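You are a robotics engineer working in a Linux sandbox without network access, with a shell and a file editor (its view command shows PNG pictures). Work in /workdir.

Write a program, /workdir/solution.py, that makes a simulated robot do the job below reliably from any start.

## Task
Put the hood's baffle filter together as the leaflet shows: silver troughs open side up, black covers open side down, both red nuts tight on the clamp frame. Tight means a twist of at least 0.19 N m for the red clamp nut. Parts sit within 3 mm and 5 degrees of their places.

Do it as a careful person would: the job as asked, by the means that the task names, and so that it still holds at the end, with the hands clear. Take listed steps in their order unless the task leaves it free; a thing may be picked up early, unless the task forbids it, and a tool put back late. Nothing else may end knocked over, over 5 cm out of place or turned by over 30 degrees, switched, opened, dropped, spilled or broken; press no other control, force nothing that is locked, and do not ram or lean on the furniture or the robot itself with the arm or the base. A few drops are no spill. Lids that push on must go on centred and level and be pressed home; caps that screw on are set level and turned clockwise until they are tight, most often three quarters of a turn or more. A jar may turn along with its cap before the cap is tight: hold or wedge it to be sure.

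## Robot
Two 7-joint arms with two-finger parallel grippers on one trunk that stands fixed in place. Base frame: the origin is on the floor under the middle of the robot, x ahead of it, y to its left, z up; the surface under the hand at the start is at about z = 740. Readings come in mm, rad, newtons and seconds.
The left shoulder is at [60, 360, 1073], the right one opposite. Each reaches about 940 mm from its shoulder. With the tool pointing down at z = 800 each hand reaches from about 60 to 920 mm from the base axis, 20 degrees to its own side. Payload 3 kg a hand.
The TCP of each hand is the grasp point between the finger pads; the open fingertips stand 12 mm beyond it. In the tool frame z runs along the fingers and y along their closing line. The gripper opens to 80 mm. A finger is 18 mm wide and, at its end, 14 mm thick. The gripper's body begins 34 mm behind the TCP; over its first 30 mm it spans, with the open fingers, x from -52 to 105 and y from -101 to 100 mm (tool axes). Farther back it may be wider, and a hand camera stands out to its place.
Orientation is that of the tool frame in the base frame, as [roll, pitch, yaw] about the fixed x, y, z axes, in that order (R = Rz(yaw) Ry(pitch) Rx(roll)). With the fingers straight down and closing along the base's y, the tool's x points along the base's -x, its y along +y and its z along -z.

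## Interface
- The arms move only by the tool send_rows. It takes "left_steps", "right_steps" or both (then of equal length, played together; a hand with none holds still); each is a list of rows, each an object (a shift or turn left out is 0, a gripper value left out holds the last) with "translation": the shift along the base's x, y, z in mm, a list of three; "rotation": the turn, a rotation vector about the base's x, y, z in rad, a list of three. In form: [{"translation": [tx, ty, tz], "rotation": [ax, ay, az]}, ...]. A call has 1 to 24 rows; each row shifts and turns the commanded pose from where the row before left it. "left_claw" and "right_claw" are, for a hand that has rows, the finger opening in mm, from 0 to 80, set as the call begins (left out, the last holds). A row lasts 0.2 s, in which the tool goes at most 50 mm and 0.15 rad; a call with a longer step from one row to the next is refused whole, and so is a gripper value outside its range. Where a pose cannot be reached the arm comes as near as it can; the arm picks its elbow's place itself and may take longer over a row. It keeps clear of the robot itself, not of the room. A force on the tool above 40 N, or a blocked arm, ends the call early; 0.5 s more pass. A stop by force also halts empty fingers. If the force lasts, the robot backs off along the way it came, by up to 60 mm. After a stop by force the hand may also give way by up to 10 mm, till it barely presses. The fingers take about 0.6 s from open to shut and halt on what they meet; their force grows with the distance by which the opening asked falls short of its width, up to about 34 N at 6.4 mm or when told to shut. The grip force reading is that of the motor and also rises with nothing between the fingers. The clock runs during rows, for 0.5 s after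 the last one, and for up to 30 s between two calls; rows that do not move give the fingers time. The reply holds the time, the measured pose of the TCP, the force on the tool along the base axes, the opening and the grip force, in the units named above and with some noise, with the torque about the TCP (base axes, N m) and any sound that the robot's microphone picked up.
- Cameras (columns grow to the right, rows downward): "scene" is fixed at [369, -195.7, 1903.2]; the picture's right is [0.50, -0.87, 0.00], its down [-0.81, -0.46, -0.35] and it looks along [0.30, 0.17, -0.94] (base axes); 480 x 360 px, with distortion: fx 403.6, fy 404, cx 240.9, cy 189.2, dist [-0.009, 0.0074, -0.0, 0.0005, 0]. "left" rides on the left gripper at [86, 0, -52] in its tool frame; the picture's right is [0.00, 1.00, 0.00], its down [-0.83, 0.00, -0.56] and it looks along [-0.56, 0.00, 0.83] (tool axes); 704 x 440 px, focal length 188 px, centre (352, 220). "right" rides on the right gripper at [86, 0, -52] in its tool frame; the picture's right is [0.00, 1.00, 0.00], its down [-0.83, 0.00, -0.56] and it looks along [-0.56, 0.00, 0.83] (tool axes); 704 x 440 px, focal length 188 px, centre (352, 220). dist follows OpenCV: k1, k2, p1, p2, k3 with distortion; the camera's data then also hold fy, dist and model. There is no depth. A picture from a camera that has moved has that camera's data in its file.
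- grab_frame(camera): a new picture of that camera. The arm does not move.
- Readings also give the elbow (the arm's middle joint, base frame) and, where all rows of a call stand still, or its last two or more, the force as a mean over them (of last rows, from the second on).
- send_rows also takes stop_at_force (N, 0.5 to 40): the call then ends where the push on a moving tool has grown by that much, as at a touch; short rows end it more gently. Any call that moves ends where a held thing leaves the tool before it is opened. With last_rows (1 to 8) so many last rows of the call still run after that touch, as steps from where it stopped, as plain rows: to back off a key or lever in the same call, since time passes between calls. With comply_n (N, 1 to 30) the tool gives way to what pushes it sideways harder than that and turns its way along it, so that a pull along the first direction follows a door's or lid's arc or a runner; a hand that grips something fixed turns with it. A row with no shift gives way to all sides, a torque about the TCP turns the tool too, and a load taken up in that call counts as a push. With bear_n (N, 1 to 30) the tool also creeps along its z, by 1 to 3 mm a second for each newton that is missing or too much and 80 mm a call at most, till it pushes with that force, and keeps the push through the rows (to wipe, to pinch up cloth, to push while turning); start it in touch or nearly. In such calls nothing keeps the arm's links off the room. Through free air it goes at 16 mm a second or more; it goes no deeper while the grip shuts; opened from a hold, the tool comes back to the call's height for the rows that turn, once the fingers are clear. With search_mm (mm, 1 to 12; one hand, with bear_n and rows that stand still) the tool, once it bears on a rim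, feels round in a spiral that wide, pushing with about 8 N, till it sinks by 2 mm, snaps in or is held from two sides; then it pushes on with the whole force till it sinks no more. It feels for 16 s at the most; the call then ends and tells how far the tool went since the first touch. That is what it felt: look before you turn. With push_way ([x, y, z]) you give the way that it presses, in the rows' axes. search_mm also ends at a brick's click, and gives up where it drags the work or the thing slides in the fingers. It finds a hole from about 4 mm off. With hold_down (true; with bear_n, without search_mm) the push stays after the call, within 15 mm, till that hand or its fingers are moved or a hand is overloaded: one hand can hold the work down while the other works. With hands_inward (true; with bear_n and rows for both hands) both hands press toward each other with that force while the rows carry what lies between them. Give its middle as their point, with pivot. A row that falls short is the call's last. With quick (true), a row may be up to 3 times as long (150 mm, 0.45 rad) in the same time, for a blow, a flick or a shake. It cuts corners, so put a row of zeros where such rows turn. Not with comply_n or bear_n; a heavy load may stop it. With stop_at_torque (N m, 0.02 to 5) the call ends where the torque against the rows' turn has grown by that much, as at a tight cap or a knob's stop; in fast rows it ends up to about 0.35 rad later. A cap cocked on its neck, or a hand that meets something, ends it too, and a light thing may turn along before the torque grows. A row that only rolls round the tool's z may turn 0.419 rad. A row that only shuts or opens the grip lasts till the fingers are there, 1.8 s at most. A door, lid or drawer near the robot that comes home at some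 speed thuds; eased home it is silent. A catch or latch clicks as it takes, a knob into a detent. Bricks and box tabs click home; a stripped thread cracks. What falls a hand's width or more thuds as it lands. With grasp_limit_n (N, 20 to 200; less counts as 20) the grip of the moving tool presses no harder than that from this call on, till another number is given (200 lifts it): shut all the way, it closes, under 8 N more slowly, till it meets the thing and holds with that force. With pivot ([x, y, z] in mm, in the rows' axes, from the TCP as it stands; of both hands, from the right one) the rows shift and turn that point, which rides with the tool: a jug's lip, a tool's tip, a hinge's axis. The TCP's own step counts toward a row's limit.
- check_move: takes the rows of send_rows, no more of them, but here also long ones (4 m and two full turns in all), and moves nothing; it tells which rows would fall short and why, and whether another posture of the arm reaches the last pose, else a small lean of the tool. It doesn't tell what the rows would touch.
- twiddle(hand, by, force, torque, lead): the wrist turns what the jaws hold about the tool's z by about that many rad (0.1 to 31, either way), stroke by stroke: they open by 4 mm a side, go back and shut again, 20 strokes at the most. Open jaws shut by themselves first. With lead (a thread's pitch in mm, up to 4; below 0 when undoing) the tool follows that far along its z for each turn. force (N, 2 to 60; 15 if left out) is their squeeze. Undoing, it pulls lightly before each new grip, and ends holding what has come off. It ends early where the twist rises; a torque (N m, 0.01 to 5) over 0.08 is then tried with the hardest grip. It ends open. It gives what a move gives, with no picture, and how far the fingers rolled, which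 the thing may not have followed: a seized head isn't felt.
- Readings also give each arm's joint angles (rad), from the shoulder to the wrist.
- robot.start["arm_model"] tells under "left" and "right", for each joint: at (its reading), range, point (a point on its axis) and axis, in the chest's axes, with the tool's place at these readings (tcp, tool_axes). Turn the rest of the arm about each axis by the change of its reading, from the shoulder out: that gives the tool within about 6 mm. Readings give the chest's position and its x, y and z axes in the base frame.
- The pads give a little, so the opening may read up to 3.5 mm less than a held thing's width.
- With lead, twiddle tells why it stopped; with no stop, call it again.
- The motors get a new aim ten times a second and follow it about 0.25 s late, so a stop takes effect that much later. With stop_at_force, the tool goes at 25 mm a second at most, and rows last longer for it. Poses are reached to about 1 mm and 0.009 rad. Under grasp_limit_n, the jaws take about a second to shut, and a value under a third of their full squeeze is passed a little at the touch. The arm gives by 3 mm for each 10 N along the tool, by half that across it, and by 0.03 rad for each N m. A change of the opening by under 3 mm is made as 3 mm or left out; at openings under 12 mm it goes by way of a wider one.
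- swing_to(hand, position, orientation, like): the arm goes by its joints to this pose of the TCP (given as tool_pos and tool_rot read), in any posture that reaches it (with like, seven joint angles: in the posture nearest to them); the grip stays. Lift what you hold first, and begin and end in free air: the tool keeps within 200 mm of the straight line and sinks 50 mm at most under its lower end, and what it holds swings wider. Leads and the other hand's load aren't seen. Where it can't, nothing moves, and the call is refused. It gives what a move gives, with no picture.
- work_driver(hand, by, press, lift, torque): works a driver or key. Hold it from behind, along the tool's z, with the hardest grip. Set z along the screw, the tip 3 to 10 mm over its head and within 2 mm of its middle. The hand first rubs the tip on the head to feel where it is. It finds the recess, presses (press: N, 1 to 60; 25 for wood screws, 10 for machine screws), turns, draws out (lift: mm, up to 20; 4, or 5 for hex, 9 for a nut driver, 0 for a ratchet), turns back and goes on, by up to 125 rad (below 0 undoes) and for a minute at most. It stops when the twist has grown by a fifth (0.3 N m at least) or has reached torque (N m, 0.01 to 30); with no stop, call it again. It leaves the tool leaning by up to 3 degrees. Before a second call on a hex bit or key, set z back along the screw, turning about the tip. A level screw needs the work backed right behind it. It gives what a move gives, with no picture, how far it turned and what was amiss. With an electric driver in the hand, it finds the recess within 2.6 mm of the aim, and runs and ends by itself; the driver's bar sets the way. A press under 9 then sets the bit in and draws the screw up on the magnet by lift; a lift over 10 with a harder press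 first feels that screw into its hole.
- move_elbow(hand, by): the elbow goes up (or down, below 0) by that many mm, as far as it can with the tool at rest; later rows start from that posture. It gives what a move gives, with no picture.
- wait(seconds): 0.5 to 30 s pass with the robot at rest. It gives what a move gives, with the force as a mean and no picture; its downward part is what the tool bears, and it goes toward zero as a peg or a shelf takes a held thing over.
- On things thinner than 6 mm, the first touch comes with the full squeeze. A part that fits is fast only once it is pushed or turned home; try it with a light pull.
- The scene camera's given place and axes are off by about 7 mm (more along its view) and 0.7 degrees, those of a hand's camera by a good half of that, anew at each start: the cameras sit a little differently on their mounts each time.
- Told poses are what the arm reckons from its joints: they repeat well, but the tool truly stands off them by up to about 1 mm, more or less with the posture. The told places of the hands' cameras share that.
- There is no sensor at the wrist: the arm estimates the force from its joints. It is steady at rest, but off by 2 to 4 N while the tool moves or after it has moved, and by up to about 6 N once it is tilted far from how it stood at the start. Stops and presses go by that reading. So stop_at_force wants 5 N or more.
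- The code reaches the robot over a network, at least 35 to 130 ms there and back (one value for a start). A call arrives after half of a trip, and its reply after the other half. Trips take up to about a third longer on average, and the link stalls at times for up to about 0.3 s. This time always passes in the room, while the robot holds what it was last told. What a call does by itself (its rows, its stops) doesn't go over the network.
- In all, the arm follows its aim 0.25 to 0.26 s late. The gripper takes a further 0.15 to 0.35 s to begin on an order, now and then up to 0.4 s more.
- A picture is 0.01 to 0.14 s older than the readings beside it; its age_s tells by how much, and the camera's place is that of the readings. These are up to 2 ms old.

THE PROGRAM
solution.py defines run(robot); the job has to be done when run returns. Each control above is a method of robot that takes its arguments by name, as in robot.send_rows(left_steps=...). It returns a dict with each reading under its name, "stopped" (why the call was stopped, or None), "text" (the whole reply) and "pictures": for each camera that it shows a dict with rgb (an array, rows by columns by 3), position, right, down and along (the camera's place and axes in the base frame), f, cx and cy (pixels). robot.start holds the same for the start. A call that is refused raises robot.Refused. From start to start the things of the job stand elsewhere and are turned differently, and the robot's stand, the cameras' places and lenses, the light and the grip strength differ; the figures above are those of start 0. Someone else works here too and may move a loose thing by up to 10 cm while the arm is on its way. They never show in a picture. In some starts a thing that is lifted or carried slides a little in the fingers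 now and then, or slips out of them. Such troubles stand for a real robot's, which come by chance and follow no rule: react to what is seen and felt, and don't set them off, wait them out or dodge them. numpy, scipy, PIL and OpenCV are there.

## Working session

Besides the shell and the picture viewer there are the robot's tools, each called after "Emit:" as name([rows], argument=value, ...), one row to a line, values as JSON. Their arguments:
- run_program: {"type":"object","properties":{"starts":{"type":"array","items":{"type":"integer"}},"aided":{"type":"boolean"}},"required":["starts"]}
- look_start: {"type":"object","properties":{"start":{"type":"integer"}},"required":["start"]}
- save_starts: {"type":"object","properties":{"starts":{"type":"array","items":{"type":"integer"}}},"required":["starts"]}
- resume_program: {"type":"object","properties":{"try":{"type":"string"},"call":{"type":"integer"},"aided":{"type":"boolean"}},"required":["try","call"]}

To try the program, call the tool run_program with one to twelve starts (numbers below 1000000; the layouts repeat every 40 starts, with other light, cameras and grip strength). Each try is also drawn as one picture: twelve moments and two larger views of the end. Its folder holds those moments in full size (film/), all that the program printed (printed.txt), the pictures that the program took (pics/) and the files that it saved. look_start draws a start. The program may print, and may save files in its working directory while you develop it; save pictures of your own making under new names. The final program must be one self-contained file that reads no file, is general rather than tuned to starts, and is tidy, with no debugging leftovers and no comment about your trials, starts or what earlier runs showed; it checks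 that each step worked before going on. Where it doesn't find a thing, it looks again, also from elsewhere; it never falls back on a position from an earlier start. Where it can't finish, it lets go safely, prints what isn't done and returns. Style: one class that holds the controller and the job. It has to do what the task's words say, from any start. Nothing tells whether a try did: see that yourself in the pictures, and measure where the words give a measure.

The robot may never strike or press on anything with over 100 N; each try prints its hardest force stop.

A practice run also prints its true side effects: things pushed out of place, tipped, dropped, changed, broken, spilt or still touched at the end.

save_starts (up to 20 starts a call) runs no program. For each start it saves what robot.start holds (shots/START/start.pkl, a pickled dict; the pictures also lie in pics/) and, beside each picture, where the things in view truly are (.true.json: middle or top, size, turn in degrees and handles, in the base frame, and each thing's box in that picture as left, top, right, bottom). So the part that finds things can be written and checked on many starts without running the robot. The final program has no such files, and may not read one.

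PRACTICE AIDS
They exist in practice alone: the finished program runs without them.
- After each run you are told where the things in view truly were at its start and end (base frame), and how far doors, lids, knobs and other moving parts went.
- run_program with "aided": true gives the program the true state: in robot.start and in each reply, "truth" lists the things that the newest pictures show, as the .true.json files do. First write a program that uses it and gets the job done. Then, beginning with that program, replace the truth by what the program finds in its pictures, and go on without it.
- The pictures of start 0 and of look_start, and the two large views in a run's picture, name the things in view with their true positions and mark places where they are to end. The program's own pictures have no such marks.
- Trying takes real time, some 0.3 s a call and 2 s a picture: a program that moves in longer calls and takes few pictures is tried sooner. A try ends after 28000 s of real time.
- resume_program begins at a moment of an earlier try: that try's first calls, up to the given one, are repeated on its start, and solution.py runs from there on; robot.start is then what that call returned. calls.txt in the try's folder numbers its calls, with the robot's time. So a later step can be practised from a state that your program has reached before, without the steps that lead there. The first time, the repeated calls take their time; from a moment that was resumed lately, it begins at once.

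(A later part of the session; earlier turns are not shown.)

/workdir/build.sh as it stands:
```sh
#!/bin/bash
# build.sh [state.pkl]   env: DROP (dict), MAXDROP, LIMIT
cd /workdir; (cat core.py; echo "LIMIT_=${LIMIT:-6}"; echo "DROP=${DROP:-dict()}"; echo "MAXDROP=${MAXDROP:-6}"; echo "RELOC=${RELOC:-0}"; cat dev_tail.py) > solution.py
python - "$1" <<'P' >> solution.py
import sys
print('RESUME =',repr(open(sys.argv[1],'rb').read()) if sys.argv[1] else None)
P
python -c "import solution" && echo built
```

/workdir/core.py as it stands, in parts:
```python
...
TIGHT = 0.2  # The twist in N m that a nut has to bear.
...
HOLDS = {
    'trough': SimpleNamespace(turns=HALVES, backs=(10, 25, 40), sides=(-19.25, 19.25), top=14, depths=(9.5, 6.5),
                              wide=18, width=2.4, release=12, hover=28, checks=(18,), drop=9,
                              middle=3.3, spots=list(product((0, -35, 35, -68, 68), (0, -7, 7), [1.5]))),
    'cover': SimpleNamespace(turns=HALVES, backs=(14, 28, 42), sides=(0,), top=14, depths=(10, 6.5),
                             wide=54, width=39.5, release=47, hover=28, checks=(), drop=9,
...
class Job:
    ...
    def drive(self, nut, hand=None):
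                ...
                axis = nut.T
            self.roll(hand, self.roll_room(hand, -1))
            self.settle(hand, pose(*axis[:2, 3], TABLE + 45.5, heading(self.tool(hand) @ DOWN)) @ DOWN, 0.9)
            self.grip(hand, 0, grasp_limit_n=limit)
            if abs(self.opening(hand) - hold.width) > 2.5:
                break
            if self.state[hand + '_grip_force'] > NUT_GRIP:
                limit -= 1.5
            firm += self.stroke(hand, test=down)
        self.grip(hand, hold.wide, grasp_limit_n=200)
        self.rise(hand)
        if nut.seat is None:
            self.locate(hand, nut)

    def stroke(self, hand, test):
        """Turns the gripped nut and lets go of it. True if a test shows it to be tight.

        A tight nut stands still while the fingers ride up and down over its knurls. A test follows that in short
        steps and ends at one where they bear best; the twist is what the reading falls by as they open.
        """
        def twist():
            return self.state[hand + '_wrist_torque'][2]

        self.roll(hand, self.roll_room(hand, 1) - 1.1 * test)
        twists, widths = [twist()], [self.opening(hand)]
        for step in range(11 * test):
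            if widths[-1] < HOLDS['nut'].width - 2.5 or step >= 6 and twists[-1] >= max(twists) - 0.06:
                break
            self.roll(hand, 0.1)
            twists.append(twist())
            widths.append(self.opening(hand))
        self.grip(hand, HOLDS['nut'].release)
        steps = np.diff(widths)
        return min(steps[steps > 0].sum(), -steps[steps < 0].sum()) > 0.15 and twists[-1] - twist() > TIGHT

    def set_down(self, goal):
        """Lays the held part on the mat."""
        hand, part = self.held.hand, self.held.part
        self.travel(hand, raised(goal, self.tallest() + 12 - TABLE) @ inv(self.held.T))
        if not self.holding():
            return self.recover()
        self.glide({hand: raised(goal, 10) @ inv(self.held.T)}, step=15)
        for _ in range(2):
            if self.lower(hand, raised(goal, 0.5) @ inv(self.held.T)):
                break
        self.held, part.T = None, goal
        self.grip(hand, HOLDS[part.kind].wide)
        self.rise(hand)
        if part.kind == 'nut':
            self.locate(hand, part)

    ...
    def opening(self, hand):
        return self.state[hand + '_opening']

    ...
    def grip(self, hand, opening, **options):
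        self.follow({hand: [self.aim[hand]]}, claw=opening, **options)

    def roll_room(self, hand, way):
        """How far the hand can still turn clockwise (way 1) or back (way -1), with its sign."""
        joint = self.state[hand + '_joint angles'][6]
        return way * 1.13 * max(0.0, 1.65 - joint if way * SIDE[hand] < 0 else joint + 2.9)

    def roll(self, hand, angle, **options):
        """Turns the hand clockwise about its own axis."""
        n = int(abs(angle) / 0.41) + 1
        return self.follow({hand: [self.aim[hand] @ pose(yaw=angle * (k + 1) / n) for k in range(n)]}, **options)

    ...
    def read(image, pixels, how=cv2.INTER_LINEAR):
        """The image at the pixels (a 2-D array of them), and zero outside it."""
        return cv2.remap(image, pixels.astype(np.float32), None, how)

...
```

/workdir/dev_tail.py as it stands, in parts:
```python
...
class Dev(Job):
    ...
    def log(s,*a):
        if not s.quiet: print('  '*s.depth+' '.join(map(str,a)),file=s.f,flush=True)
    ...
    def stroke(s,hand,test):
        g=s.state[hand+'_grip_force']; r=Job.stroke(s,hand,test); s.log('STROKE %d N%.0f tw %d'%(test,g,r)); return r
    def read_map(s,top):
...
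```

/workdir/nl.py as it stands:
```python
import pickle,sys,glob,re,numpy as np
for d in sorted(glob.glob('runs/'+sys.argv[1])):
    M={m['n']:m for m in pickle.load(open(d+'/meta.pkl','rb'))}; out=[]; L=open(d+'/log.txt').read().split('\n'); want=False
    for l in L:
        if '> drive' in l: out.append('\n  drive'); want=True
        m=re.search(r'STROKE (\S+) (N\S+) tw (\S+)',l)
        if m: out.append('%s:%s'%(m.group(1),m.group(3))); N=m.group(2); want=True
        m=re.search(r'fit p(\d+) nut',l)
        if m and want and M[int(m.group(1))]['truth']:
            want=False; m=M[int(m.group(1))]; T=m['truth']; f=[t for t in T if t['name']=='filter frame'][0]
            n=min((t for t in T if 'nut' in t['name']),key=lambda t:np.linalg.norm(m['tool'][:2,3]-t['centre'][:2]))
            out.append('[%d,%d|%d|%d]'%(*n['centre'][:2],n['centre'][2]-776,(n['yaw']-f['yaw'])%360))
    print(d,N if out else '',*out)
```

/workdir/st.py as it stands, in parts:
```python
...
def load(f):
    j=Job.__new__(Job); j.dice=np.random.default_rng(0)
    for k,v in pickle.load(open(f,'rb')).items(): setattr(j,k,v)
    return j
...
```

View /workdir/v/s204.png

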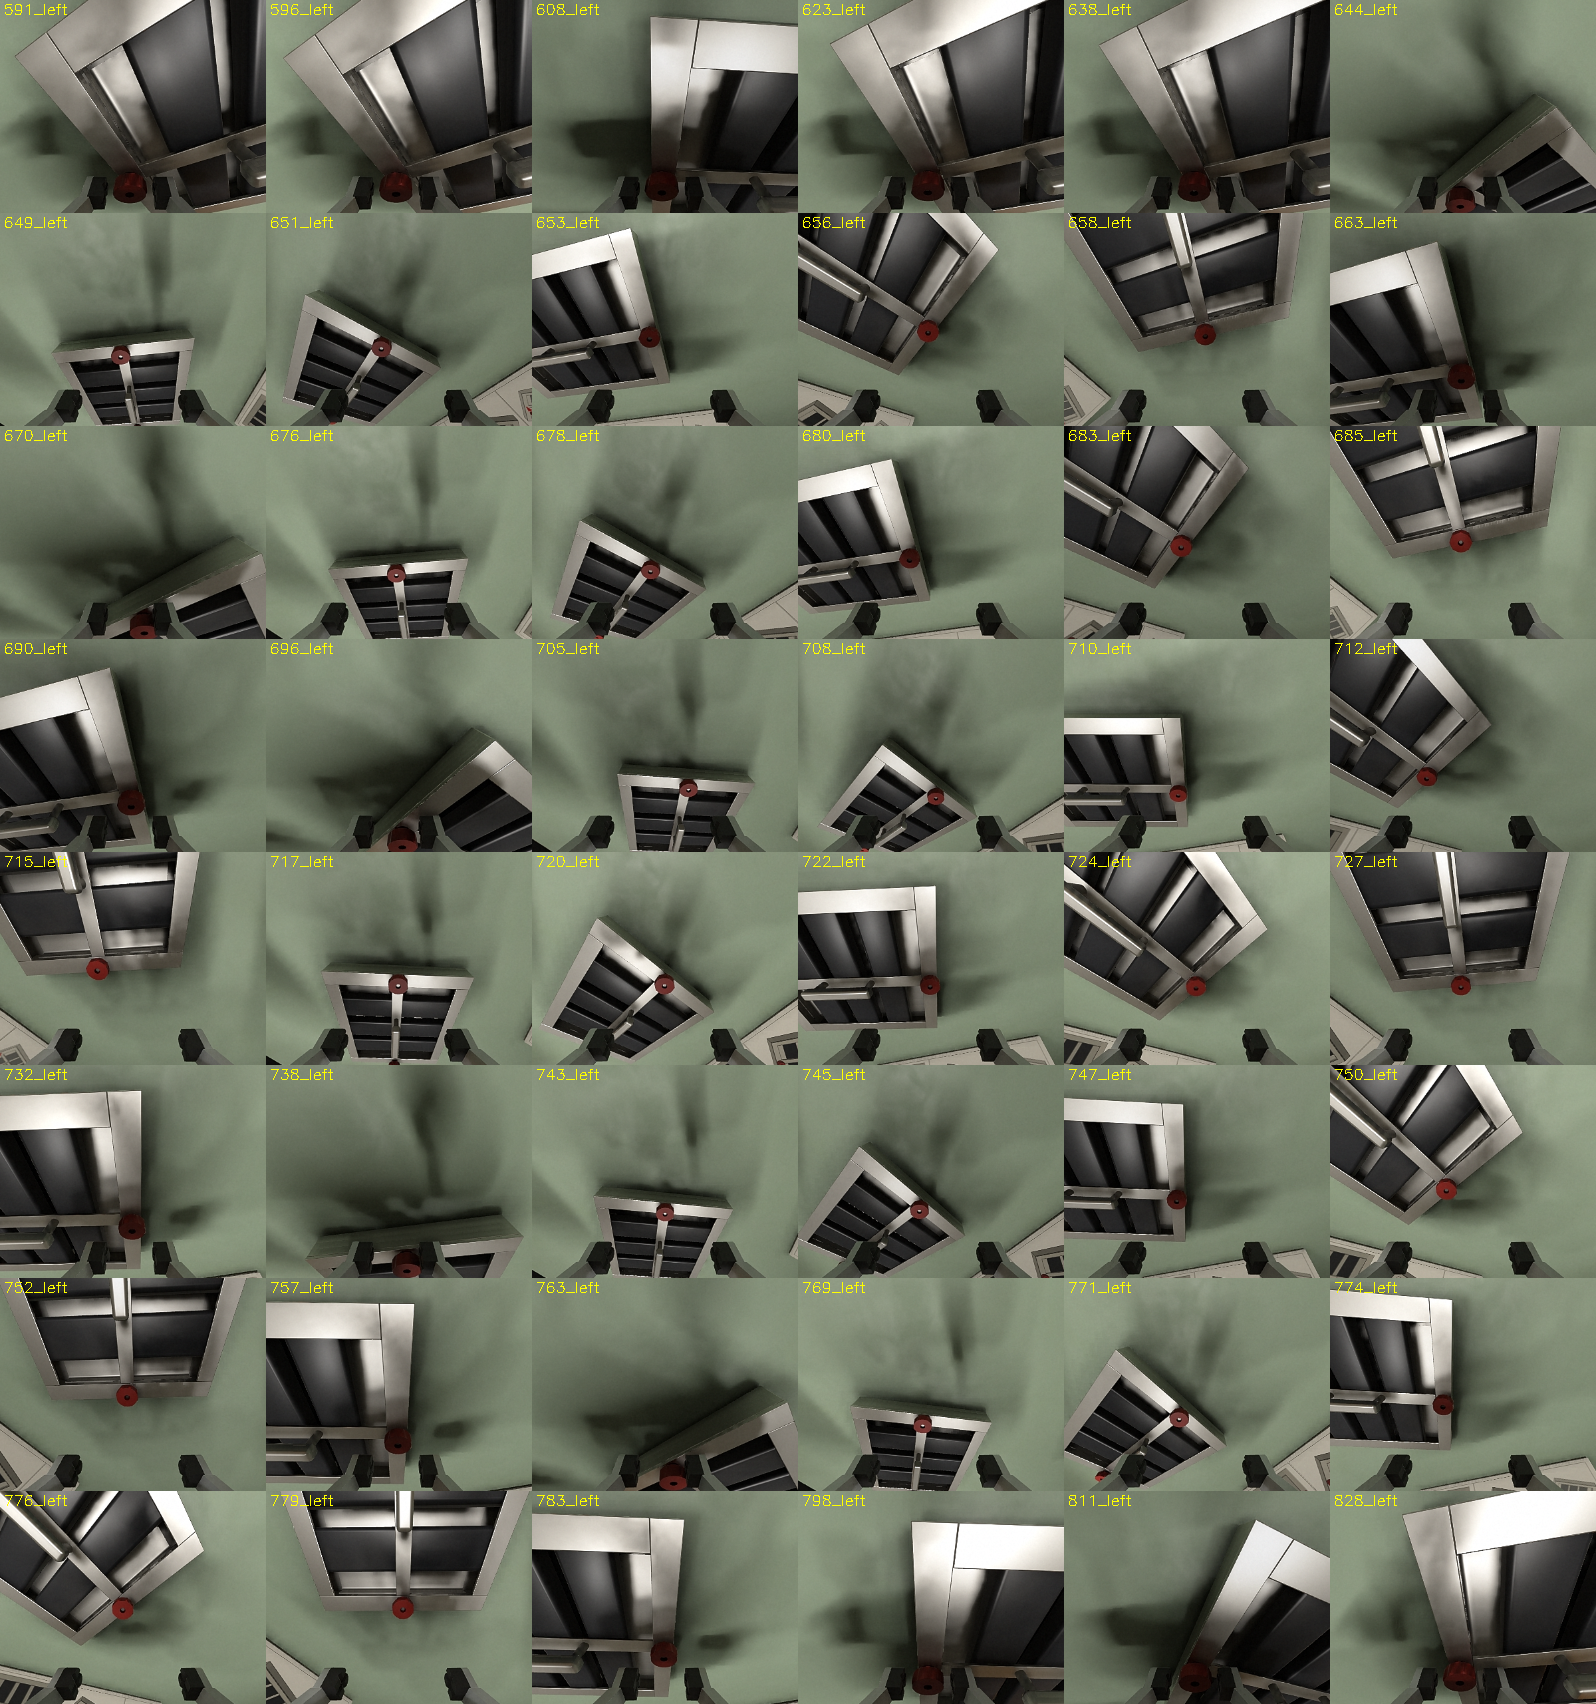

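```bash
cd /workdir; python nl.py '040_start11[0-5]' | cut -c1-420; python nl.py '042*' | cut -c1-400; cat nn.sh; cat fr.py; cat tq2.py
```

```text
runs/040_start110 N32 
  drive [746,128|5|49] 0:0 [746,128|4|107] 0:0 [746,128|4|162] 0:0 [746,128|3|219] 0:0 [746,128|2|276] 0:0 [745,128|1|335] 1:0 [745,129|0|34] 1:1 [744,129|0|201] 1:0 [722,135|0|196] 
  drive [722,135|0|196] 1:1 [720,136|0|196] 1:0 [720,136|0|194] 1:1 [720,136|0|193] 
  drive [497,150|6|167] 0:0 [497,150|5|228] 0:0 [497,150|4|289] 0:0 [497,150|3|350] 0:0 [497,150|2|51] 0:0 [497,150|1|112] 0:0 [498,149|1|174] 1:0 [497,150|0|264] 1:1 [498,150|0|209] 1:1 [498,149|0|205]
runs/040_start111 N28 
  drive [736,71|5|357] 0:0 [736,72|5|51] 0:0 [736,71|4|109] 0:0 [736,71|3|168] 0:0 [736,71|2|228] 0:0 [736,72|1|287] 0:0 [736,72|0|346] 1:1 [736,72|0|142] 1:1 [735,71|0|134] 
  drive [517,110|5|107] 0:0 [516,110|5|183] 0:0 [516,110|4|257] 0:0 [516,111|3|333] 0:0 [515,110|2|46] 0:0 [515,110|1|121] 1:0 [515,110|1|224] 1:0 [516,110|0|322] 1:1 [516,110|0|261] 1:1 [516,110|0|260]
runs/040_start112 N24 
  drive [681,-79|6|304] 0:0 [681,-80|5|8] 0:0 [681,-81|4|73] 0:0 [681,-81|3|138] 0:0 [681,-81|3|204] 0:0 [681,-81|2|273] 0:0 [681,-81|1|336] 1:0 [682,-81|0|47] 1:0 [681,-80|0|270] 1:1 [681,-80|0|268] 1:1 [681,-80|0|266] 
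  drive [653,140|6|230] 0:0 [653,140|5|275] 0:0 [653,140|4|320] 0:0 [653,140|3|4] 0:0 [653,140|2|48] 0:0 [653,140|1|92] 1:0 [652,140|0|166] 1:0 [653,140|0|284] 1:0 [653,140|0|280] 1:0 [653,140|0|277] 1:1 [653,139|0|275] 1:1 [653,139|0|273]
runs/040_start113 N27 
  drive [770,-89|6|108] 0:0 [770,-88|5|159] 0:0 [770,-89|4|209] 0:0 [770,-88|3|258] 0:0 [770,-89|2|308] 0:0 [770,-89|1|358] 1:0 [770,-89|0|64] 1:0 [770,-89|0|164] 1:1 [769,-89|0|162] 1:1 [769,-85|0|156] 
  drive [549,-37|6|340] 0:0 [549,-38|5|54] 0:0 [549,-37|4|126] 0:0 [549,-37|3|201] 0:0 [549,-37|2|272] 0:0 [549,-38|2|346] 0:0 [549,-37|1|57] 1:0 [549,-37|0|157] 1:0 [565,-52|0|30] 
  drive [565,-52|0|30] 1:1 [565,-54|0|27] 1:1 [565,-53|0|26]
runs/040_start114 N33 
  drive [687,100|6|354] 0:0 [687,100|5|41] 0:0 [686,99|4|87] 0:0 [687,99|3|133] 0:0 [686,99|2|180] 0:0 [686,100|1|227] 0:0 [686,99|0|274] 1:1 [687,99|0|72] 1:1 [687,99|0|65] 
  drive [678,-128|6|63] 0:0 [678,-128|5|128] 0:0 [678,-128|4|193] 0:0 [678,-128|3|261] 0:0 [678,-128|2|326] 0:0 [678,-128|1|31] 1:0 [677,-127|1|125] 1:0 [678,-128|0|217] 1:0 [677,-127|0|123] 1:0 [677,-127|0|117] 1:1 [677,-127|0|115] 1:1 [677,-127|0|113]
runs/040_start115 N31 
  drive [737,135|5|216] 0:0 [737,135|5|276] 0:0 [737,135|4|336] 0:0 [738,135|3|36] 0:0 [737,135|2|97] 0:0 [737,135|1|158] 0:0 [737,135|0|219] 1:1 [735,134|0|359] 1:1 [724,139|0|351] 
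  drive [707,124|0|352] 1:0 [707,125|0|350] 1:1 [705,124|0|348] 1:0 [705,124|0|347] 1:1 [705,124|0|346] 
  drive [495,197|6|97] 0:0 [495,197|5|159] 0:0 [495,196|4|222] 0:0 [495,197|3|285] 0:0 [495,197|2|347] 0:0 [495,197|1|50] 1:0 [495,197|1|124] 1:0 [496,197|0|203] 1:1 [496,197|0|164] 1:1 [496,196|0|161]
runs/042_start118 N24 
  drive [630,200|0|103] 1:0 [630,201|0|102] 1:1 [630,200|0|101] 1:1 [631,201|0|100] 1:1 [629,201|0|100]
grep -v "^ *#\|^ *\(frame\|trough\|cover\|clamp\|nut\|mat\) \|fit p.* clamp\|> approach\|UNSEATED\|STROKE\|survey\|changed by as" runs/$1/log.txt | sed 's/ p-\?0.0 r-\?0.0//g; s/TRUE //; s/share /s/; s/ \+/ /g' | cut -c1-170 | sed -n "${2:-1},${3:-60}p"
import pickle,glob,re,numpy as np,sys
for d in sorted(glob.glob('runs/'+sys.argv[1])):
    try: M=pickle.load(open(d+'/meta.pkl','rb')); L=open(d+'/log.txt').read()
    except Exception: continue
    ns=[int(x) for x in re.findall(r'#(\d+) .* o 2[45]\.\d N\d+ ',L)]
    N=[int(x) for x in re.findall(r' o 2[45]\.\d N(\d+) ',L)]
    if len(ns)<10: continue
    F=[(m['n'],t['yaw']) for m in M if m['truth'] and m['n']>ns[0] for t in m['truth'] if t['name']=='filter frame']
    if len(F)<3: continue
    y=np.unwrap([f[1] for f in F],period=360)
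    print(d[5:],'N%d'%np.median(N),'maxstep %d total %d'%(abs(np.diff(y)).max(),np.ptp(y)),end=' | ')
import pickle,sys,glob,re,numpy as np
rows=[]
for d in sorted(glob.glob('runs/'+sys.argv[1])):
    M={m['n']:m for m in pickle.load(open(d+'/meta.pkl','rb'))}; L=open(d+'/log.txt').read().split('\n')
    def ang(n):
        m=M[n]; T=m['truth']; f=[t for t in T if t['name']=='filter frame'][0]
        k=min((t for t in T if 'nut' in t['name']),key=lambda t:np.linalg.norm(m['tool'][:2,3]-t['centre'][:2]))
        return (k['yaw']-f['yaw'])%360
    def vals(l):
        x=re.search(r'\|y(\S+) .* o (\S+) N(\S+) F \[(.*?)\] tz (\S+)',l)
        return x and (float(x[1]),float(x[2]),float(x[3]),eval(x[4]),float(x[5]))
    for i,l in enumerate(L):
        m=re.search(r'STROKE (\S+) N(\S+) tw (\S+)',l)
        if not m: continue
        V=[];j=i-1
        while 'grasp_limit' not in L[j]:
            if vals(L[j]): V.append(vals(L[j]))
            j-=1
        V.append(vals(L[j])); V=V[::-1]
        while not re.search(r'fit p(\d+) nut',L[j]): j-=1
        a=ang(int(re.search(r'fit p(\d+) nut',L[j]).group(1)))
        j=i
        while j<len(L) and not re.search(r'fit p(\d+) nut',L[j]): j+=1
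        if j==len(L): continue
        b=ang(int(re.search(r'fit p(\d+) nut',L[j]).group(1)))
        turn=(a-b+5)%360-5; hand=(V[0][0]-V[-2][0])%360
        rows.append(dict(run=d[5:],test=int(m.group(1)),N=int(m.group(2)),turn=turn,hand=hand,V=V,tw=float(m[3]),n=i))
pickle.dump(rows,open('tq.pkl','wb'))
if __name__=='__main__':
  for name,sel in (('tight',lambda r:r['test'] and r['turn']<20),('loose',lambda r:r['test'] and r['hand']-r['turn']<6),('mid',lambda r:r['test'] and 20<=r['turn']<=r['hand']-6)):
    R=[r for r in rows if sel(r)]
    print(name,len(R))
    for r in R[-12:]: print('  ',r['run'],r['N'],'%d/%d'%(r['turn'],r['hand']),' '.join('%.0f'%(10*(v[1]-25)) for v in r['V'][:-1]),'|',' '.join('%.0f'%(100*(v[4]-r['V'][-1][4])) for v in r['V'][1:-1]))
    s=np.array([np.ptp([v[1] for v in r['V'][1:-1]]) for r in R]); print('  ptp',np.percentile(s,[0,5,25,50,75,95,100]).round(2))
```

```bash
cd /workdir; ls -d runs/04*; d=$(ls -d runs/042*); grep -n "STROKE" $d/log.txt | tail -12; tail -90 $d/log.txt | cut -c1-170
```

```text
runs/040_start110
runs/040_start111
runs/040_start112
runs/040_start113
runs/040_start114
runs/040_start115
runs/040_start116
runs/040_start117
runs/040_start118
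runs/040_start119
runs/040_start120
runs/040_start121
runs/041_start118
runs/042_start118
runs/043_start200
runs/043_start201
runs/043_start202
runs/043_start203
runs/043_start204
runs/043_start205
runs/043_start206
runs/043_start207
runs/043_start208
runs/043_start209
runs/043_start210
runs/043_start211
89:  STROKE 1 N25 tw 0
106:  STROKE 1 N25 tw 1
120:  STROKE 1 N25 tw 1
133:  STROKE 1 N24 tw 1
    trough 3 (658.7 191.5 744.0|y77.0 p0.0 r0.0)
    cover 4 (790.2 161.0 751.0|y-103.0 p0.0 r0.0)
    clamp 7 (737.6 173.2 765.0|y167.0 p0.0 r0.0)
    nut 8 (846.1 147.7 768.4|y171.5 p0.0 r-0.0)
    cover 6 (737.6 173.2 751.0|y77.0 p0.0 r0.0)
    cover 5 (685.0 185.4 751.0|y77.0 p0.0 r0.0)
> locate left
  #33 t1272 send_ l15 (629.9 197.1 860.1|y-101.7 p0.0 r0.0) e [ 0.4 -1.1  0.1] o 79.5 N0 F [-0.9, 1.8, 2.5] tz 0.07 q3 0.16 q7 -1.42 ey 322 {'left_claw': 80}
  #35 t1274 send_ l7 (629.6 197.1 860.0|y-62.0 p-0.2 r-0.1) e [ 0.1 -1.1  0. ] o 79.5 N0 F [-0.7, 0.9, 1.5] tz 0.03 q3 0.05 q7 -0.79 ey 308 {'left_claw': 80}
  #37 t1276 send_ l8 (629.7 196.6 860.1|y-15.8 p0.1 r-0.1) e [ 0.2 -1.6  0.1] o 79.5 N0 F [0.3, 0.4, 1.3] tz 0.03 q3 -0.09 q7 -0.04 ey 292 {'left_claw': 80}
  #39 t1278 send_ l8 (629.8 197.2 860.2|y30.0 p0.2 r-0.3) e [ 0.3 -1.   0.2] o 79.5 N0 F [-0.8, 1.3, -0.6] tz -0.07 q3 -0.22 q7 0.69 ey 277 {'left_claw': 80}
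  #41 t1280 send_ l7 (630.0 197.2 860.1|y70.3 p0.0 r-0.1) e [ 0.5 -1.   0.1] o 79.5 N0 F [0.4, 0.0, 1.4] tz -0.01 q3 -0.34 q7 1.34 ey 261 {'left_claw': 80}
  fit p42 clamp (737.7 173.6 765.0|y166.9 p0.0 r-0.0) share 0.69 TRUE d[ 0.7  0.6 -0.3] yaw -0.1 tilt 0
  FALLEN p42 nut True (630.3 199.6 768.3|y0.0 p-0.5 r0.7) axis 1 TRUE d[ 0.2 -0.5 -0.2] yaw -90.0 tilt 0
< UNSEATED
> drive
  #43 t1286 swing l0 (629.9 196.6 859.7|y70.2 p-0.1 r-0.2) e [ 0.4 -1.6 -0.3] o 79.5 N0 F [-0.6, 1.8, 0.4] tz -0.02 q3 -0.01 q7 1.50 ey 300 
  #44 t1290 send_ l13 (630.3 200.0 860.5|y-15.8 p0.2 r0.1) e [0.  0.4 0.5] o 36.8 N0 F [0.5, 0.5, 1.7] tz -0.11 q3 0.24 q7 0.12 ey 333 {'left_claw': 37}
  #45 t1291 send_ l4 (630.3 200.4 810.0|y-15.7 p0.2 r0.1) e [0.  0.8 0. ] o 36.8 N0 F [0.4, 0.6, 1.6] tz 0.11 q3 0.21 q7 0.14 ey 329 
  #46 t1292 send_ l1 (630.2 200.4 810.1|y-15.7 p0.2 r0.1) e [-0.1  0.8  0.1] o 36.8 N0 F [0.4, 0.8, 1.7] tz 0.12 q3 0.21 q7 0.14 ey 329 {'left_claw': 37}
  fit p47 nut (630.3 199.7 769.1|y0.0 p-0.5 r0.7) share 0.84 TRUE d[ 0.2 -0.4  0.6] yaw -90.0 tilt 0
  fit p47 clamp (738.6 173.3 765.1|y166.9 p-0.1 r0.0) share 0.77 TRUE d[ 1.7  0.3 -0.2] yaw -0.1 tilt 0
  #48 t1294 send_ l5 (629.9 200.6 809.7|y82.6 p0.3 r-0.0) e [-0.4  1.  -0.3] o 36.8 N0 F [0.7, 0.6, 0.7] tz 0.07 q3 -0.12 q7 1.62 ey 278 
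  #49 t1295 send_ l4 (630.2 200.8 785.7|y82.2 p-0.2 r0.2) e [-0.4  1.3 -0.1] o 36.8 N0 F [0.5, 0.3, 2.6] tz 0.0 q3 -0.12 q7 1.62 ey 274 
  #50 t1297 send_ l1 (630.2 200.8 785.7|y82.2 p-0.2 r0.2) e [-0.4  1.3 -0.1] o 25.0 N25 F [-1.4, 0.4, 3.9] tz -0.02 q3 -0.12 q7 1.62 ey 274 {'grasp_limit_n': 28.0, 'left_
  #51 t1299 send_ l10 (628.9 200.9 786.1|y-147.3 p0.5 r-0.1) e [-1.7  1.4  0.3] o 25.2 N25 F [-2.9, 0.1, 1.8] tz 0.2 q3 0.63 q7 -1.82 ey 409 
  #52 t1300 send_ l1 (629.7 201.4 786.2|y-152.9 p0.5 r-0.1) e [-0.9  1.9  0.4] o 25.2 N26 F [-1.2, 1.2, 0.1] tz 0.18 q3 0.65 q7 -1.90 ey 412 
  #53 t1301 send_ l1 (629.4 201.0 786.2|y-158.8 p0.3 r-0.1) e [-1.2  1.5  0.4] o 25.0 N25 F [-3.6, 4.5, 2.4] tz 0.19 q3 0.67 q7 -2.00 ey 416 
  #54 t1302 send_ l1 (630.4 201.2 786.2|y-164.4 p0.3 r-0.2) e [-0.2  1.7  0.4] o 24.8 N23 F [-0.1, 2.1, 0.5] tz 0.05 q3 0.68 q7 -2.09 ey 419 
  #55 t1302 send_ l1 (629.3 201.0 786.3|y-169.8 p0.3 r-0.2) e [-1.3  1.5  0.5] o 24.8 N23 F [-3.2, 3.6, 1.4] tz 0.45 q3 0.69 q7 -2.17 ey 421 
  #56 t1303 send_ l1 (630.3 201.1 786.2|y-175.6 p0.3 r-0.3) e [-0.3  1.6  0.4] o 25.0 N25 F [-1.9, 2.4, 1.0] tz 0.18 q3 0.71 q7 -2.27 ey 424 
  #57 t1304 send_ l1 (629.8 201.0 786.2|y178.9 p0.3 r-0.3) e [-0.8  1.5  0.4] o 25.2 N25 F [-0.3, 3.8, 1.1] tz 0.17 q3 0.72 q7 -2.35 ey 427 
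  #58 t1305 send_ l1 (630.4 200.9 786.2|y172.7 p0.0 r-0.3) e [-0.2  1.4  0.4] o 25.0 N25 F [0.2, 3.2, 0.5] tz 0.03 q3 0.74 q7 -2.46 ey 430 
  #59 t1306 send_ l1 (630.0 201.0 786.2|y167.1 p0.0 r-0.3) e [-0.6  1.5  0.4] o 24.8 N24 F [1.4, 3.6, 1.9] tz 0.1 q3 0.75 q7 -2.55 ey 432 
  #60 t1306 send_ l1 (630.1 200.9 786.2|y161.6 p0.1 r-0.2) e [-0.5  1.4  0.4] o 24.8 N23 F [0.0, 3.1, 2.1] tz 0.38 q3 0.76 q7 -2.63 ey 435 
  #61 t1307 send_ l1 (629.9 201.0 786.2|y155.9 p0.2 r-0.2) e [-0.7  1.5  0.4] o 25.0 N24 F [-1.5, 2.1, 2.0] tz 0.29 q3 0.78 q7 -2.73 ey 438 
  #62 t1308 send_ l1 (629.9 201.0 786.2|y150.1 p0.2 r-0.2) e [-0.7  1.5  0.4] o 25.2 N26 F [1.3, 1.5, 0.7] tz 0.2 q3 0.79 q7 -2.82 ey 442 
  #63 t1309 send_ l1 (629.9 201.0 786.2|y149.6 p0.2 r-0.2) e [-0.7  1.5  0.4] o 37.2 N0 F [0.8, 0.4, 1.2] tz 0.02 q3 0.79 q7 -2.83 ey 442 {'left_claw': 37}
  STROKE 1 N25 tw 0
  fit p64 nut (628.5 201.0 767.8|y0.0 p-0.5 r0.7) share 0.86 TRUE d[-1.5 -0.  -0.7] yaw -88.0 tilt 0
  fit p64 clamp (736.4 172.7 765.5|y166.0 p0.0 r-0.0) share 0.84 TRUE d[-0.6 -0.3  0.3] yaw 0.0 tilt 0
  #65 t1313 send_ l13 (630.2 200.8 785.5|y79.9 p-0.2 r0.2) e [-0.4  1.3 -0.3] o 37.2 N0 F [-0.2, 0.1, 0.4] tz -0.04 q3 -0.09 q7 1.60 ey 278 
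  #66 t1314 send_ l1 (629.8 200.3 785.6|y79.8 p-0.2 r0.2) e [-0.8  0.8 -0.2] o 25.0 N25 F [2.1, 0.0, -0.4] tz 0.01 q3 -0.09 q7 1.60 ey 278 {'grasp_limit_n': 28.0, 'left_c
  #67 t1317 send_ l10 (630.4 200.3 786.2|y-148.7 p0.5 r-0.0) e [-0.2  0.8  0.4] o 25.2 N26 F [1.3, 2.7, 1.6] tz 0.27 q3 0.64 q7 -1.84 ey 410 
  #68 t1318 send_ l1 (630.2 200.1 786.2|y-154.4 p0.5 r0.0) e [-0.4  0.6  0.4] o 25.2 N26 F [-0.7, 1.6, 1.6] tz 0.23 q3 0.65 q7 -1.93 ey 413 
  #69 t1318 send_ l1 (630.0 200.0 786.2|y-160.2 p0.4 r-0.2) e [-0.6  0.5  0.4] o 25.0 N25 F [0.4, 0.5, 0.9] tz 0.13 q3 0.67 q7 -2.02 ey 415 
  #70 t1319 send_ l1 (629.9 199.9 786.3|y-165.9 p0.4 r-0.2) e [-0.7  0.4  0.5] o 24.8 N24 F [-1.1, 1.3, 0.9] tz 0.12 q3 0.68 q7 -2.11 ey 419 
  #71 t1320 send_ l1 (630.0 199.9 786.3|y-171.1 p0.5 r-0.1) e [-0.6  0.4  0.5] o 24.8 N25 F [0.2, 2.0, 1.4] tz 0.44 q3 0.69 q7 -2.19 ey 422 
  #72 t1321 send_ l1 (630.3 199.9 786.3|y-177.0 p0.3 r-0.2) e [-0.3  0.4  0.5] o 25.0 N26 F [0.8, -0.2, 0.3] tz 0.13 q3 0.71 q7 -2.29 ey 425 
  #73 t1322 send_ l1 (630.2 199.9 786.3|y176.9 p0.3 r-0.2) e [-0.4  0.4  0.5] o 25.2 N26 F [-0.2, 0.7, 0.8] tz 0.23 q3 0.73 q7 -2.39 ey 427 
  #74 t1322 send_ l1 (630.2 199.8 786.3|y171.1 p0.4 r-0.2) e [-0.4  0.3  0.5] o 25.0 N26 F [-1.4, 1.5, 0.5] tz 0.06 q3 0.74 q7 -2.48 ey 430 
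  #75 t1323 send_ l1 (630.2 199.8 786.3|y165.5 p0.1 r-0.2) e [-0.4  0.3  0.5] o 24.8 N25 F [-0.6, 1.4, 0.1] tz 0.09 q3 0.75 q7 -2.57 ey 434 
  #76 t1324 send_ l1 (630.4 199.7 786.2|y160.1 p0.1 r-0.2) e [-0.2  0.2  0.4] o 24.8 N24 F [1.4, 0.7, 1.6] tz 0.36 q3 0.77 q7 -2.66 ey 437 
  #77 t1325 send_ l1 (630.0 199.9 786.2|y154.4 p0.2 r0.0) e [-0.6  0.4  0.4] o 25.0 N24 F [-2.5, -0.6, 1.1] tz 0.4 q3 0.78 q7 -2.75 ey 439 
  #78 t1326 send_ l1 (630.0 200.0 786.2|y153.9 p0.2 r-0.0) e [-0.6  0.5  0.4] o 37.0 N0 F [-0.1, 0.4, -0.2] tz 0.12 q3 0.78 q7 -2.76 ey 439 {'left_claw': 37}
  STROKE 1 N25 tw 1
  fit p79 nut (628.9 199.8 768.0|y0.0 p-0.5 r0.7) share 0.84 TRUE d[-1.1 -0.3 -0.5] yaw -86.0 tilt 0
  fit p79 clamp (736.1 170.2 765.5|y165.1 p0.0 r-0.0) share 0.82 TRUE d[ 0.1 -0.8  0.2] yaw 0.1 tilt 0
  #80 t1329 send_ l13 (630.2 201.1 786.1|y80.0 p-0.1 r0.2) e [-0.4  1.6  0.3] o 37.0 N0 F [0.2, 2.6, 0.9] tz -0.01 q3 -0.08 q7 1.61 ey 280 
  #81 t1331 send_ l1 (629.7 200.1 785.9|y79.2 p-0.1 r0.1) e [-0.9  0.6  0.1] o 25.0 N25 F [1.3, 1.7, 0.6] tz 0.0 q3 -0.08 q7 1.60 ey 280 {'grasp_limit_n': 28.0, 'left_cla
  #82 t1333 send_ l10 (629.4 200.8 786.3|y-148.4 p0.5 r-0.1) e [-1.2  1.3  0.5] o 25.0 N26 F [-1.9, 2.0, 0.9] tz 0.22 q3 0.64 q7 -1.83 ey 411 
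  #83 t1334 send_ l1 (629.9 201.4 786.0|y-154.4 p0.6 r-0.0) e [-0.7  1.9  0.2] o 25.2 N26 F [-1.6, 3.2, 1.9] tz 0.28 q3 0.66 q7 -1.93 ey 413 
  #84 t1335 send_ l1 (629.5 200.8 786.2|y-159.8 p0.5 r-0.3) e [-1.1  1.3  0.4] o 25.0 N26 F [-1.6, 2.9, 2.7] tz 0.09 q3 0.67 q7 -2.01 ey 416 
  #85 t1336 send_ l1 (629.9 201.1 786.2|y-166.0 p0.2 r-0.2) e [-0.7  1.6  0.4] o 25.0 N25 F [-3.6, 3.9, 1.4] tz 0.06 q3 0.69 q7 -2.12 ey 420 
  #86 t1336 send_ l1 (629.8 200.9 786.2|y-171.2 p0.2 r-0.3) e [-0.8  1.4  0.4] o 24.8 N25 F [-3.1, 2.4, 1.6] tz 0.23 q3 0.70 q7 -2.20 ey 422 
  #87 t1337 send_ l1 (630.0 201.1 786.2|y-176.9 p0.3 r-0.2) e [-0.6  1.6  0.4] o 25.0 N26 F [0.4, 3.8, 1.6] tz 0.34 q3 0.71 q7 -2.29 ey 426 
  #88 t1338 send_ l1 (629.5 201.3 786.2|y177.2 p0.3 r-0.2) e [-1.1  1.8  0.4] o 25.2 N26 F [-2.9, 3.3, 2.3] tz 0.23 q3 0.73 q7 -2.38 ey 429 
  #89 t1339 send_ l1 (629.9 201.4 786.1|y171.8 p0.2 r-0.3) e [-0.7  1.9  0.3] o 25.2 N26 F [-1.7, 5.3, 2.9] tz 0.28 q3 0.74 q7 -2.47 ey 431 
  #90 t1341 send_ l1 (629.9 201.4 786.1|y171.7 p0.2 r-0.4) e [-0.7  1.9  0.3] o 37.2 N0 F [-0.3, 1.3, 2.1] tz 0.05 q3 0.74 q7 -2.47 ey 430 {'left_claw': 37}
  STROKE 1 N25 tw 1
  fit p91 nut (630.9 200.4 768.0|y0.0 p-0.5 r0.7) share 0.88 TRUE d[-0.1 -0.7 -0.5] yaw -84.0 tilt 0
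  fit p91 clamp (737.3 169.1 765.2|y164.1 p0.0 r-0.1) share 0.91 TRUE d[ 0.3 -1.  -0. ] yaw 0.1 tilt 0
  #92 t1344 send_ l12 (629.9 200.7 785.7|y78.1 p0.0 r0.2) e [-0.7  1.2 -0.1] o 37.2 N0 F [-0.1, 0.0, 0.6] tz -0.01 q3 -0.09 q7 1.57 ey 278 
  #93 t1346 send_ l1 (630.4 200.8 785.8|y78.0 p0.0 r0.1) e [-0.2  1.3  0. ] o 25.0 N24 F [-0.8, 0.0, 0.4] tz -0.04 q3 -0.09 q7 1.57 ey 278 {'grasp_limit_n': 28.0, 'left_c
  #94 t1348 send_ l10 (630.3 199.9 785.9|y-147.9 p0.3 r-0.1) e [-0.3  0.4  0.1] o 25.0 N24 F [0.8, -0.9, 1.5] tz 0.08 q3 0.63 q7 -1.83 ey 408 
  #95 t1349 send_ l1 (630.4 200.4 786.0|y-153.4 p0.5 r-0.0) e [-0.2  0.9  0.2] o 25.2 N25 F [2.3, -0.8, 1.3] tz 0.24 q3 0.64 q7 -1.92 ey 411 
  #96 t1350 send_ l1 (630.4 200.3 786.1|y-159.6 p0.2 r-0.2) e [-0.2  0.8  0.3] o 25.2 N24 F [0.9, 1.0, 0.7] tz 0.13 q3 0.66 q7 -2.02 ey 415 
  #97 t1351 send_ l1 (630.6 200.2 786.1|y-165.3 p0.3 r-0.1) e [0.  0.7 0.3] o 25.0 N24 F [0.5, -1.5, 0.6] tz 0.02 q3 0.68 q7 -2.11 ey 417 
  #98 t1352 send_ l1 (629.7 199.6 786.2|y-170.7 p0.3 r-0.0) e [-0.9  0.1  0.4] o 24.8 N23 F [-0.6, 0.0, 1.6] tz 0.15 q3 0.69 q7 -2.19 ey 420 
  #99 t1353 send_ l1 (630.5 200.5 786.2|y-176.5 p0.3 r-0.0) e [-0.1  1.   0.4] o 24.8 N26 F [-0.4, -0.6, 1.0] tz 0.25 q3 0.71 q7 -2.29 ey 424 
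  #100 t1354 send_ l1 (630.4 200.4 786.2|y177.9 p-0.1 r-0.1) e [-0.2  0.9  0.4] o 25.0 N28 F [0.6, 0.8, 0.2] tz 0.34 q3 0.72 q7 -2.38 ey 427 
  #101 t1355 send_ l1 (630.4 200.3 786.2|y177.4 p-0.1 r-0.1) e [-0.2  0.8  0.4] o 37.0 N0 F [-0.6, 1.2, 0.4] tz 0.02 q3 0.72 q7 -2.39 ey 428 {'left_claw': 37}
  STROKE 1 N24 tw 1
  fit p102 nut (628.6 199.8 767.8|y0.0 p-0.5 r0.7) share 0.90 TRUE d[-0.4 -1.3 -0.7] yaw -83.0 tilt 0
  fit p102 clamp (734.6 167.2 765.0|y163.3 p0.0 r-0.1) share 0.87 TRUE d[ 0.5 -0.8 -0.2] yaw 0.3 tilt 0
  #103 t1356 send_ l1 (630.4 200.3 786.2|y177.4 p-0.1 r-0.1) e [-0.2  0.8  0.4] o 37.0 N0 F [-0.6, 1.2, 0.5] tz 0.01 q3 0.72 q7 -2.39 ey 428 {'grasp_limit_n': 200, 'left_
  #104 t1358 send_ l7 (629.6 200.5 860.0|y177.4 p0.1 r-0.1) e [-1.  1.  0.] o 37.0 N0 F [0.8, 2.3, -0.4] tz -0.13 q3 0.85 q7 -2.46 ey 428 
#105 t1360 swing l0 (629.1 200.2 860.0|y177.5 p-0.1 r0.1) e [-1.5  0.7  0. ] o 37.0 N0 F [0.1, 0.6, 1.2] tz -0.11 q3 0.01 q7 -2.91 ey 305 
#106 t1365 send_ l24 (538.9 369.4 1229.9|y0.0 p0.1 r-0.2) e [-1.1 -0.6 -0.1] o 37.0 N0 F [1.6, 0.8, 0.7] tz -0.07 q3 -0.13 q7 0.01 ey 370 
#107 t1366 send_ l1 (539.0 369.3 1229.7|y-0.1 p0.1 r-0.2) e [-1.  -0.7 -0.3] o 37.0 N0 F [1.5, 0.9, 0.6] tz -0.06 q3 -0.13 q7 0.01 ey 370 
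```

```bash
cd /workdir; python tq2.py '04[02]*' | cut -c1-200; python - <<'P'
import pickle,numpy as np
R=pickle.load(open('tq.pkl','rb'))
for name,sel in (('tight',lambda r:r['test'] and r['turn']<20),('loose',lambda r:r['test'] and r['hand']-r['turn']<6)):
    S=[r for r in R if sel(r)]; rid=[];tw=[];mean=[]
    for r in S:
        w=np.diff([v[1] for v in r['V'][1:-1]]); rid.append(min(w[w>0].sum(),-w[w<0].sum())); tw.append(r['V'][-2][4]-r['V'][-1][4]); mean.append(np.mean([v[4] for v in r['V'][2:-1]])-r['V'][-1][4])
    print(name,len(S),'rides',np.unique(np.round(rid,1),return_counts=True),'\n twist',np.percentile(tw,[0,5,25,50,75,95,100]).round(2),'mean',np.percentile(mean,[0,5,25,50,75,95,100]).round(2))
P
```

```text
tight 46
   040_start119 31 2/284 1 1 1 1 -3 -3 -3 1 1 1 -3 | 1 9 4 -9 2 14 -4 4 5 15
   040_start119 31 2/289 1 -3 1 1 1 -3 -3 1 1 1 -3 -3 | 16 16 21 11 1 31 13 14 -4 -17 27
   040_start119 31 6/306 -3 -3 1 1 1 -3 -3 1 1 1 -3 -3 -3 | 13 10 40 37 41 72 52 45 16 2 15 31
   040_start120 28 1/293 1 -4 -1 1 1 -1 -4 -2 1 2 1 -4 -4 | 32 39 27 11 12 23 32 14 6 -3 -7 29
   040_start120 31 3/282 -2 2 1 -2 -4 -2 1 2 1 -4 -4 | 21 12 12 8 35 32 11 10 -4 38
   040_start121 33 2/299 0 0 0 0 -2 -2 -2 0 0 0 -5 -5 0 | 43 29 24 4 9 30 21 21 -16 -15 25 18
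   040_start121 28 2/294 0 0 0 2 0 -2 -2 0 2 0 -2 -2 | 17 20 16 4 8 27 6 10 10 -2 27
   040_start121 26 0/274 -2 2 2 0 -2 -2 0 2 0 -2 -2 | 16 9 1 17 20 27 18 13 10 28
   042_start118 25 1/292 0 2 2 0 -2 -2 0 2 0 -2 -2 0 2 | 18 16 17 3 43 16 15 1 8 36 27 18
   042_start118 25 1/285 0 2 2 0 -2 -2 0 2 0 -2 -2 0 | 15 11 1 0 32 1 11 -6 -3 24 28
   042_start118 25 1/267 0 0 2 0 0 -2 0 2 2 | 17 23 4 1 18 29 18 23
   042_start118 24 0/260 0 0 2 2 0 -2 -2 0 | 6 22 11 0 13 23 32
  ptp [ 0.    0.3   0.4   0.55  0.6   0.7  24.8 ]
loose 31
   040_start118 34 283/282 0 0 0 0 0 0 0 0 | 0 -4 -4 5 -4 -1 5
   040_start118 30 289/289 0 -2 0 -2 -2 -2 -2 -2 -2 | 4 -2 11 7 -2 1 0 5
   040_start119 32 284/285 1 1 1 1 1 1 1 1 1 1 1 | -7 3 -2 6 5 -5 -5 -13 -7 2
   040_start119 32 308/308 1 1 1 1 1 1 1 1 1 1 1 1 1 | -4 -5 3 6 0 -5 -23 -12 -4 -3 -9 -2
   040_start120 31 265/266 -1 -2 -2 -2 -2 -2 -2 -2 | 3 -19 -7 -13 -9 -12 -3
   040_start120 31 263/263 -4 -4 -4 -4 -4 -4 -4 -4 | -7 1 6 13 5 3 18
   040_start120 31 272/272 -4 -4 -4 -4 -4 -4 -4 -4 -4 | 4 8 3 10 7 -9 3 6
   040_start120 31 294/295 -4 -4 -4 -4 -4 -4 -4 -4 -4 -4 -4 -4 -4 | 10 -1 -3 5 -3 -6 -3 1 1 2 -1 -1
   040_start121 42 282/281 -5 -5 -5 -5 -5 -5 -5 -5 -5 -5 | -7 4 4 -2 -5 -9 -14 -8 0
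   040_start121 25 270/270 2 2 2 2 2 2 2 2 | -11 -10 -18 -20 -17 -17 -11
   040_start121 33 298/298 0 0 0 0 0 0 0 0 0 0 0 0 0 | 8 13 0 -8 -12 -2 -5 -1 -2 -7 -4 5
   040_start121 34 269/269 -5 -5 -5 -5 -5 -5 -5 -5 -5 -5 | 5 5 -2 -7 -2 -8 -7 -2 0
  ptp [0.  0.  0.  0.  0.  0.  0.2]
mid 26
   040_start116 36 20/274 1 1 -2 -2 -2 1 1 -2 -6 -2 | 11 16 27 25 15 17 9 17 37
   040_start117 33 272/282 0 0 0 0 0 0 -4 -4 -4 | -33 -34 -30 -14 -26 -31 -25 0
   040_start117 33 21/304 0 -2 -2 0 1 -1 -4 -4 -1 1 0 -2 -4 | 12 43 27 28 27 37 23 19 15 6 -16 24
   040_start117 24 143/259 3 1 3 2 -1 -2 0 3 | 15 13 19 1 23 19 18
   040_start118 29 217/307 -2 -2 0 2 2 0 -2 0 2 2 0 -2 -2 | 31 33 15 -2 5 21 22 21 8 13 10 26
   040_start118 30 245/283 -2 2 0 -2 -2 -2 0 0 | 10 1 -6 8 16 20 21
   040_start119 32 226/295 -3 1 1 1 -3 -3 1 1 1 -3 -3 -3 1 | 19 32 8 4 17 34 21 14 21 19 20 25
   040_start119 31 250/308 1 1 -3 -3 -3 -3 1 1 1 -3 -3 1 1 | 13 27 18 48 29 27 31 -2 20 26 30 23
   040_start120 31 25/265 -4 -4 -1 1 1 -4 -4 -4 | -14 7 3 18 -3 24 32
   040_start120 31 68/277 -4 2 1 -4 -4 1 2 1 -2 -4 | 7 12 13 29 30 30 9 7 34
   040_start121 30 38/292 0 2 2 0 -2 -2 0 2 0 -2 -2 -2 | 22 21 12 -1 34 33 24 12 13 19 38
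   040_start121 33 123/274 -5 0 0 -2 -5 -2 0 0 0 -5 -5 | 28 8 15 23 33 21 18 25 23 45
  ptp [ 0.3  0.3  0.4  0.5  0.6  0.7 25. ]
tight 46 rides (array([0. , 0.3, 0.4, 0.5, 0.6, 0.7, 0.8, 0.9, 1. , 1.1, 1.2, 1.4]), array([1, 6, 7, 3, 8, 4, 4, 1, 3, 2, 3, 4])) 
 twist [-0.07  0.13  0.21  0.28  0.34  0.44  0.47] mean [-0.    0.1   0.14  0.17  0.22  0.32  0.38]
loose 31 rides (array([0. , 0.2]), array([30,  1])) 
 twist [-0.12 -0.08 -0.02  0.02  0.06  0.18  0.32] mean [-0.18 -0.16 -0.1  -0.04 -0.01  0.07  0.22]
```

```bash
cd /workdir; python - <<'P'
s=open('core.py').read()
a=s.index("    def stroke(self, hand, test):"); b=s.index("    def set_down(self, goal):")
s=s[:a]+'''    def stroke(self, hand, test):
        """Turns the gripped nut and lets go of it. Returns the twist that it bears if a test shows it to stand.

        A tight nut stands still while the fingers ride up and down over its knurls. A test follows that in short
        steps and ends at one where they bear best; the twist is what the reading falls by as they open. Only a nut
        that follows is turned further, since long slipping works a tight one out of the fingers.
        """
        def twist():
            return self.state[hand + '_wrist_torque'][2]

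        twists, widths = [twist()], [self.opening(hand)]
        for step in range(14 * test):
            if widths[-1] < HOLDS['nut'].width - 2.5 or step >= 8 and twists[-1] >= max(twists) - 0.06:
                break
            self.roll(hand, 0.1)
            twists.append(twist())
            widths.append(self.opening(hand))
        steps = np.diff(widths)
        stands = min(steps[steps > 0].sum(), -steps[steps < 0].sum()) > 0.25
        if not stands:
            self.roll(hand, 2.0 if test else self.roll_room(hand, 1))
        self.grip(hand, HOLDS['nut'].release)
        return twists[-1] - twist() if stands else None

'''+s[b:]
s=s.replace('''            firm += self.stroke(hand, test=down)
''','''            twist = self.stroke(hand, test=down)
            firm = 0 if twist is None else firm + (twist > TIGHT)
''')
open('core.py','w').write(s)
t=open('dev_tail.py').read()
t=t.replace("s.log('STROKE %d N%.0f tw %d'%(test,g,r))","s.log('STROKE %d N%.0f tw %s'%(test,g,'-' if r is None else '%.2f'%r))")
open('dev_tail.py','w').write(t)
P
grep -n "def drive" -A34 core.py; LIMIT=12 ./build.sh
```

```text
539:    def drive(self, nut, hand=None):
540-        """Turns a nut on its stud clockwise, stroke by stroke, until it is tight. The hand, if given, is at the nut."""
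541-        seat, hold = self.stud_under(nut), HOLDS['nut']
542-        if not hand:
543-            hand = min(self.seat_hands(seat, self.frame.T), key=lambda hand: hand != self.active)
544-            self.use(hand)
545-            self.travel(hand, self.over(hand, nut.T, LOOK_HEIGHT), claw=hold.release)
546-            self.glide({hand: self.over(hand, nut.T, TABLE + 70)})
547-        self.grip(hand, hold.release)
548-        axis, firm, limit = self.tool(hand), 0, NUT_GRIP
549-        for _ in range(28):
550-            if not self.find_on_stud(self.look(hand), nut, seat):
551-                break
552-            down = nut.T[2, 3] < TABLE + 30.2
553-            if down and firm >= 3:
554-                nut.seat = seat
555-                break
556-            if self.gap('nut', axis, nut.T, flat=True) > 3:
557-                axis = nut.T
558-            self.roll(hand, self.roll_room(hand, -1))
559-            self.settle(hand, pose(*axis[:2, 3], TABLE + 45.5, heading(self.tool(hand) @ DOWN)) @ DOWN, 0.9)
560-            self.grip(hand, 0, grasp_limit_n=limit)
561-            if abs(self.opening(hand) - hold.width) > 2.5:
562-                break
563-            if self.state[hand + '_grip_force'] > NUT_GRIP:
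564-                limit -= 1.5
565-            twist = self.stroke(hand, test=down)
566-            firm = 0 if twist is None else firm + (twist > TIGHT)
567-        self.grip(hand, hold.wide, grasp_limit_n=200)
568-        self.rise(hand)
569-        if nut.seat is None:
570-            self.locate(hand, nut)
571-
572-    def stroke(self, hand, test):
573-        """Turns the gripped nut and lets go of it. Returns the twist that it bears if a test shows it to stand.
built
```

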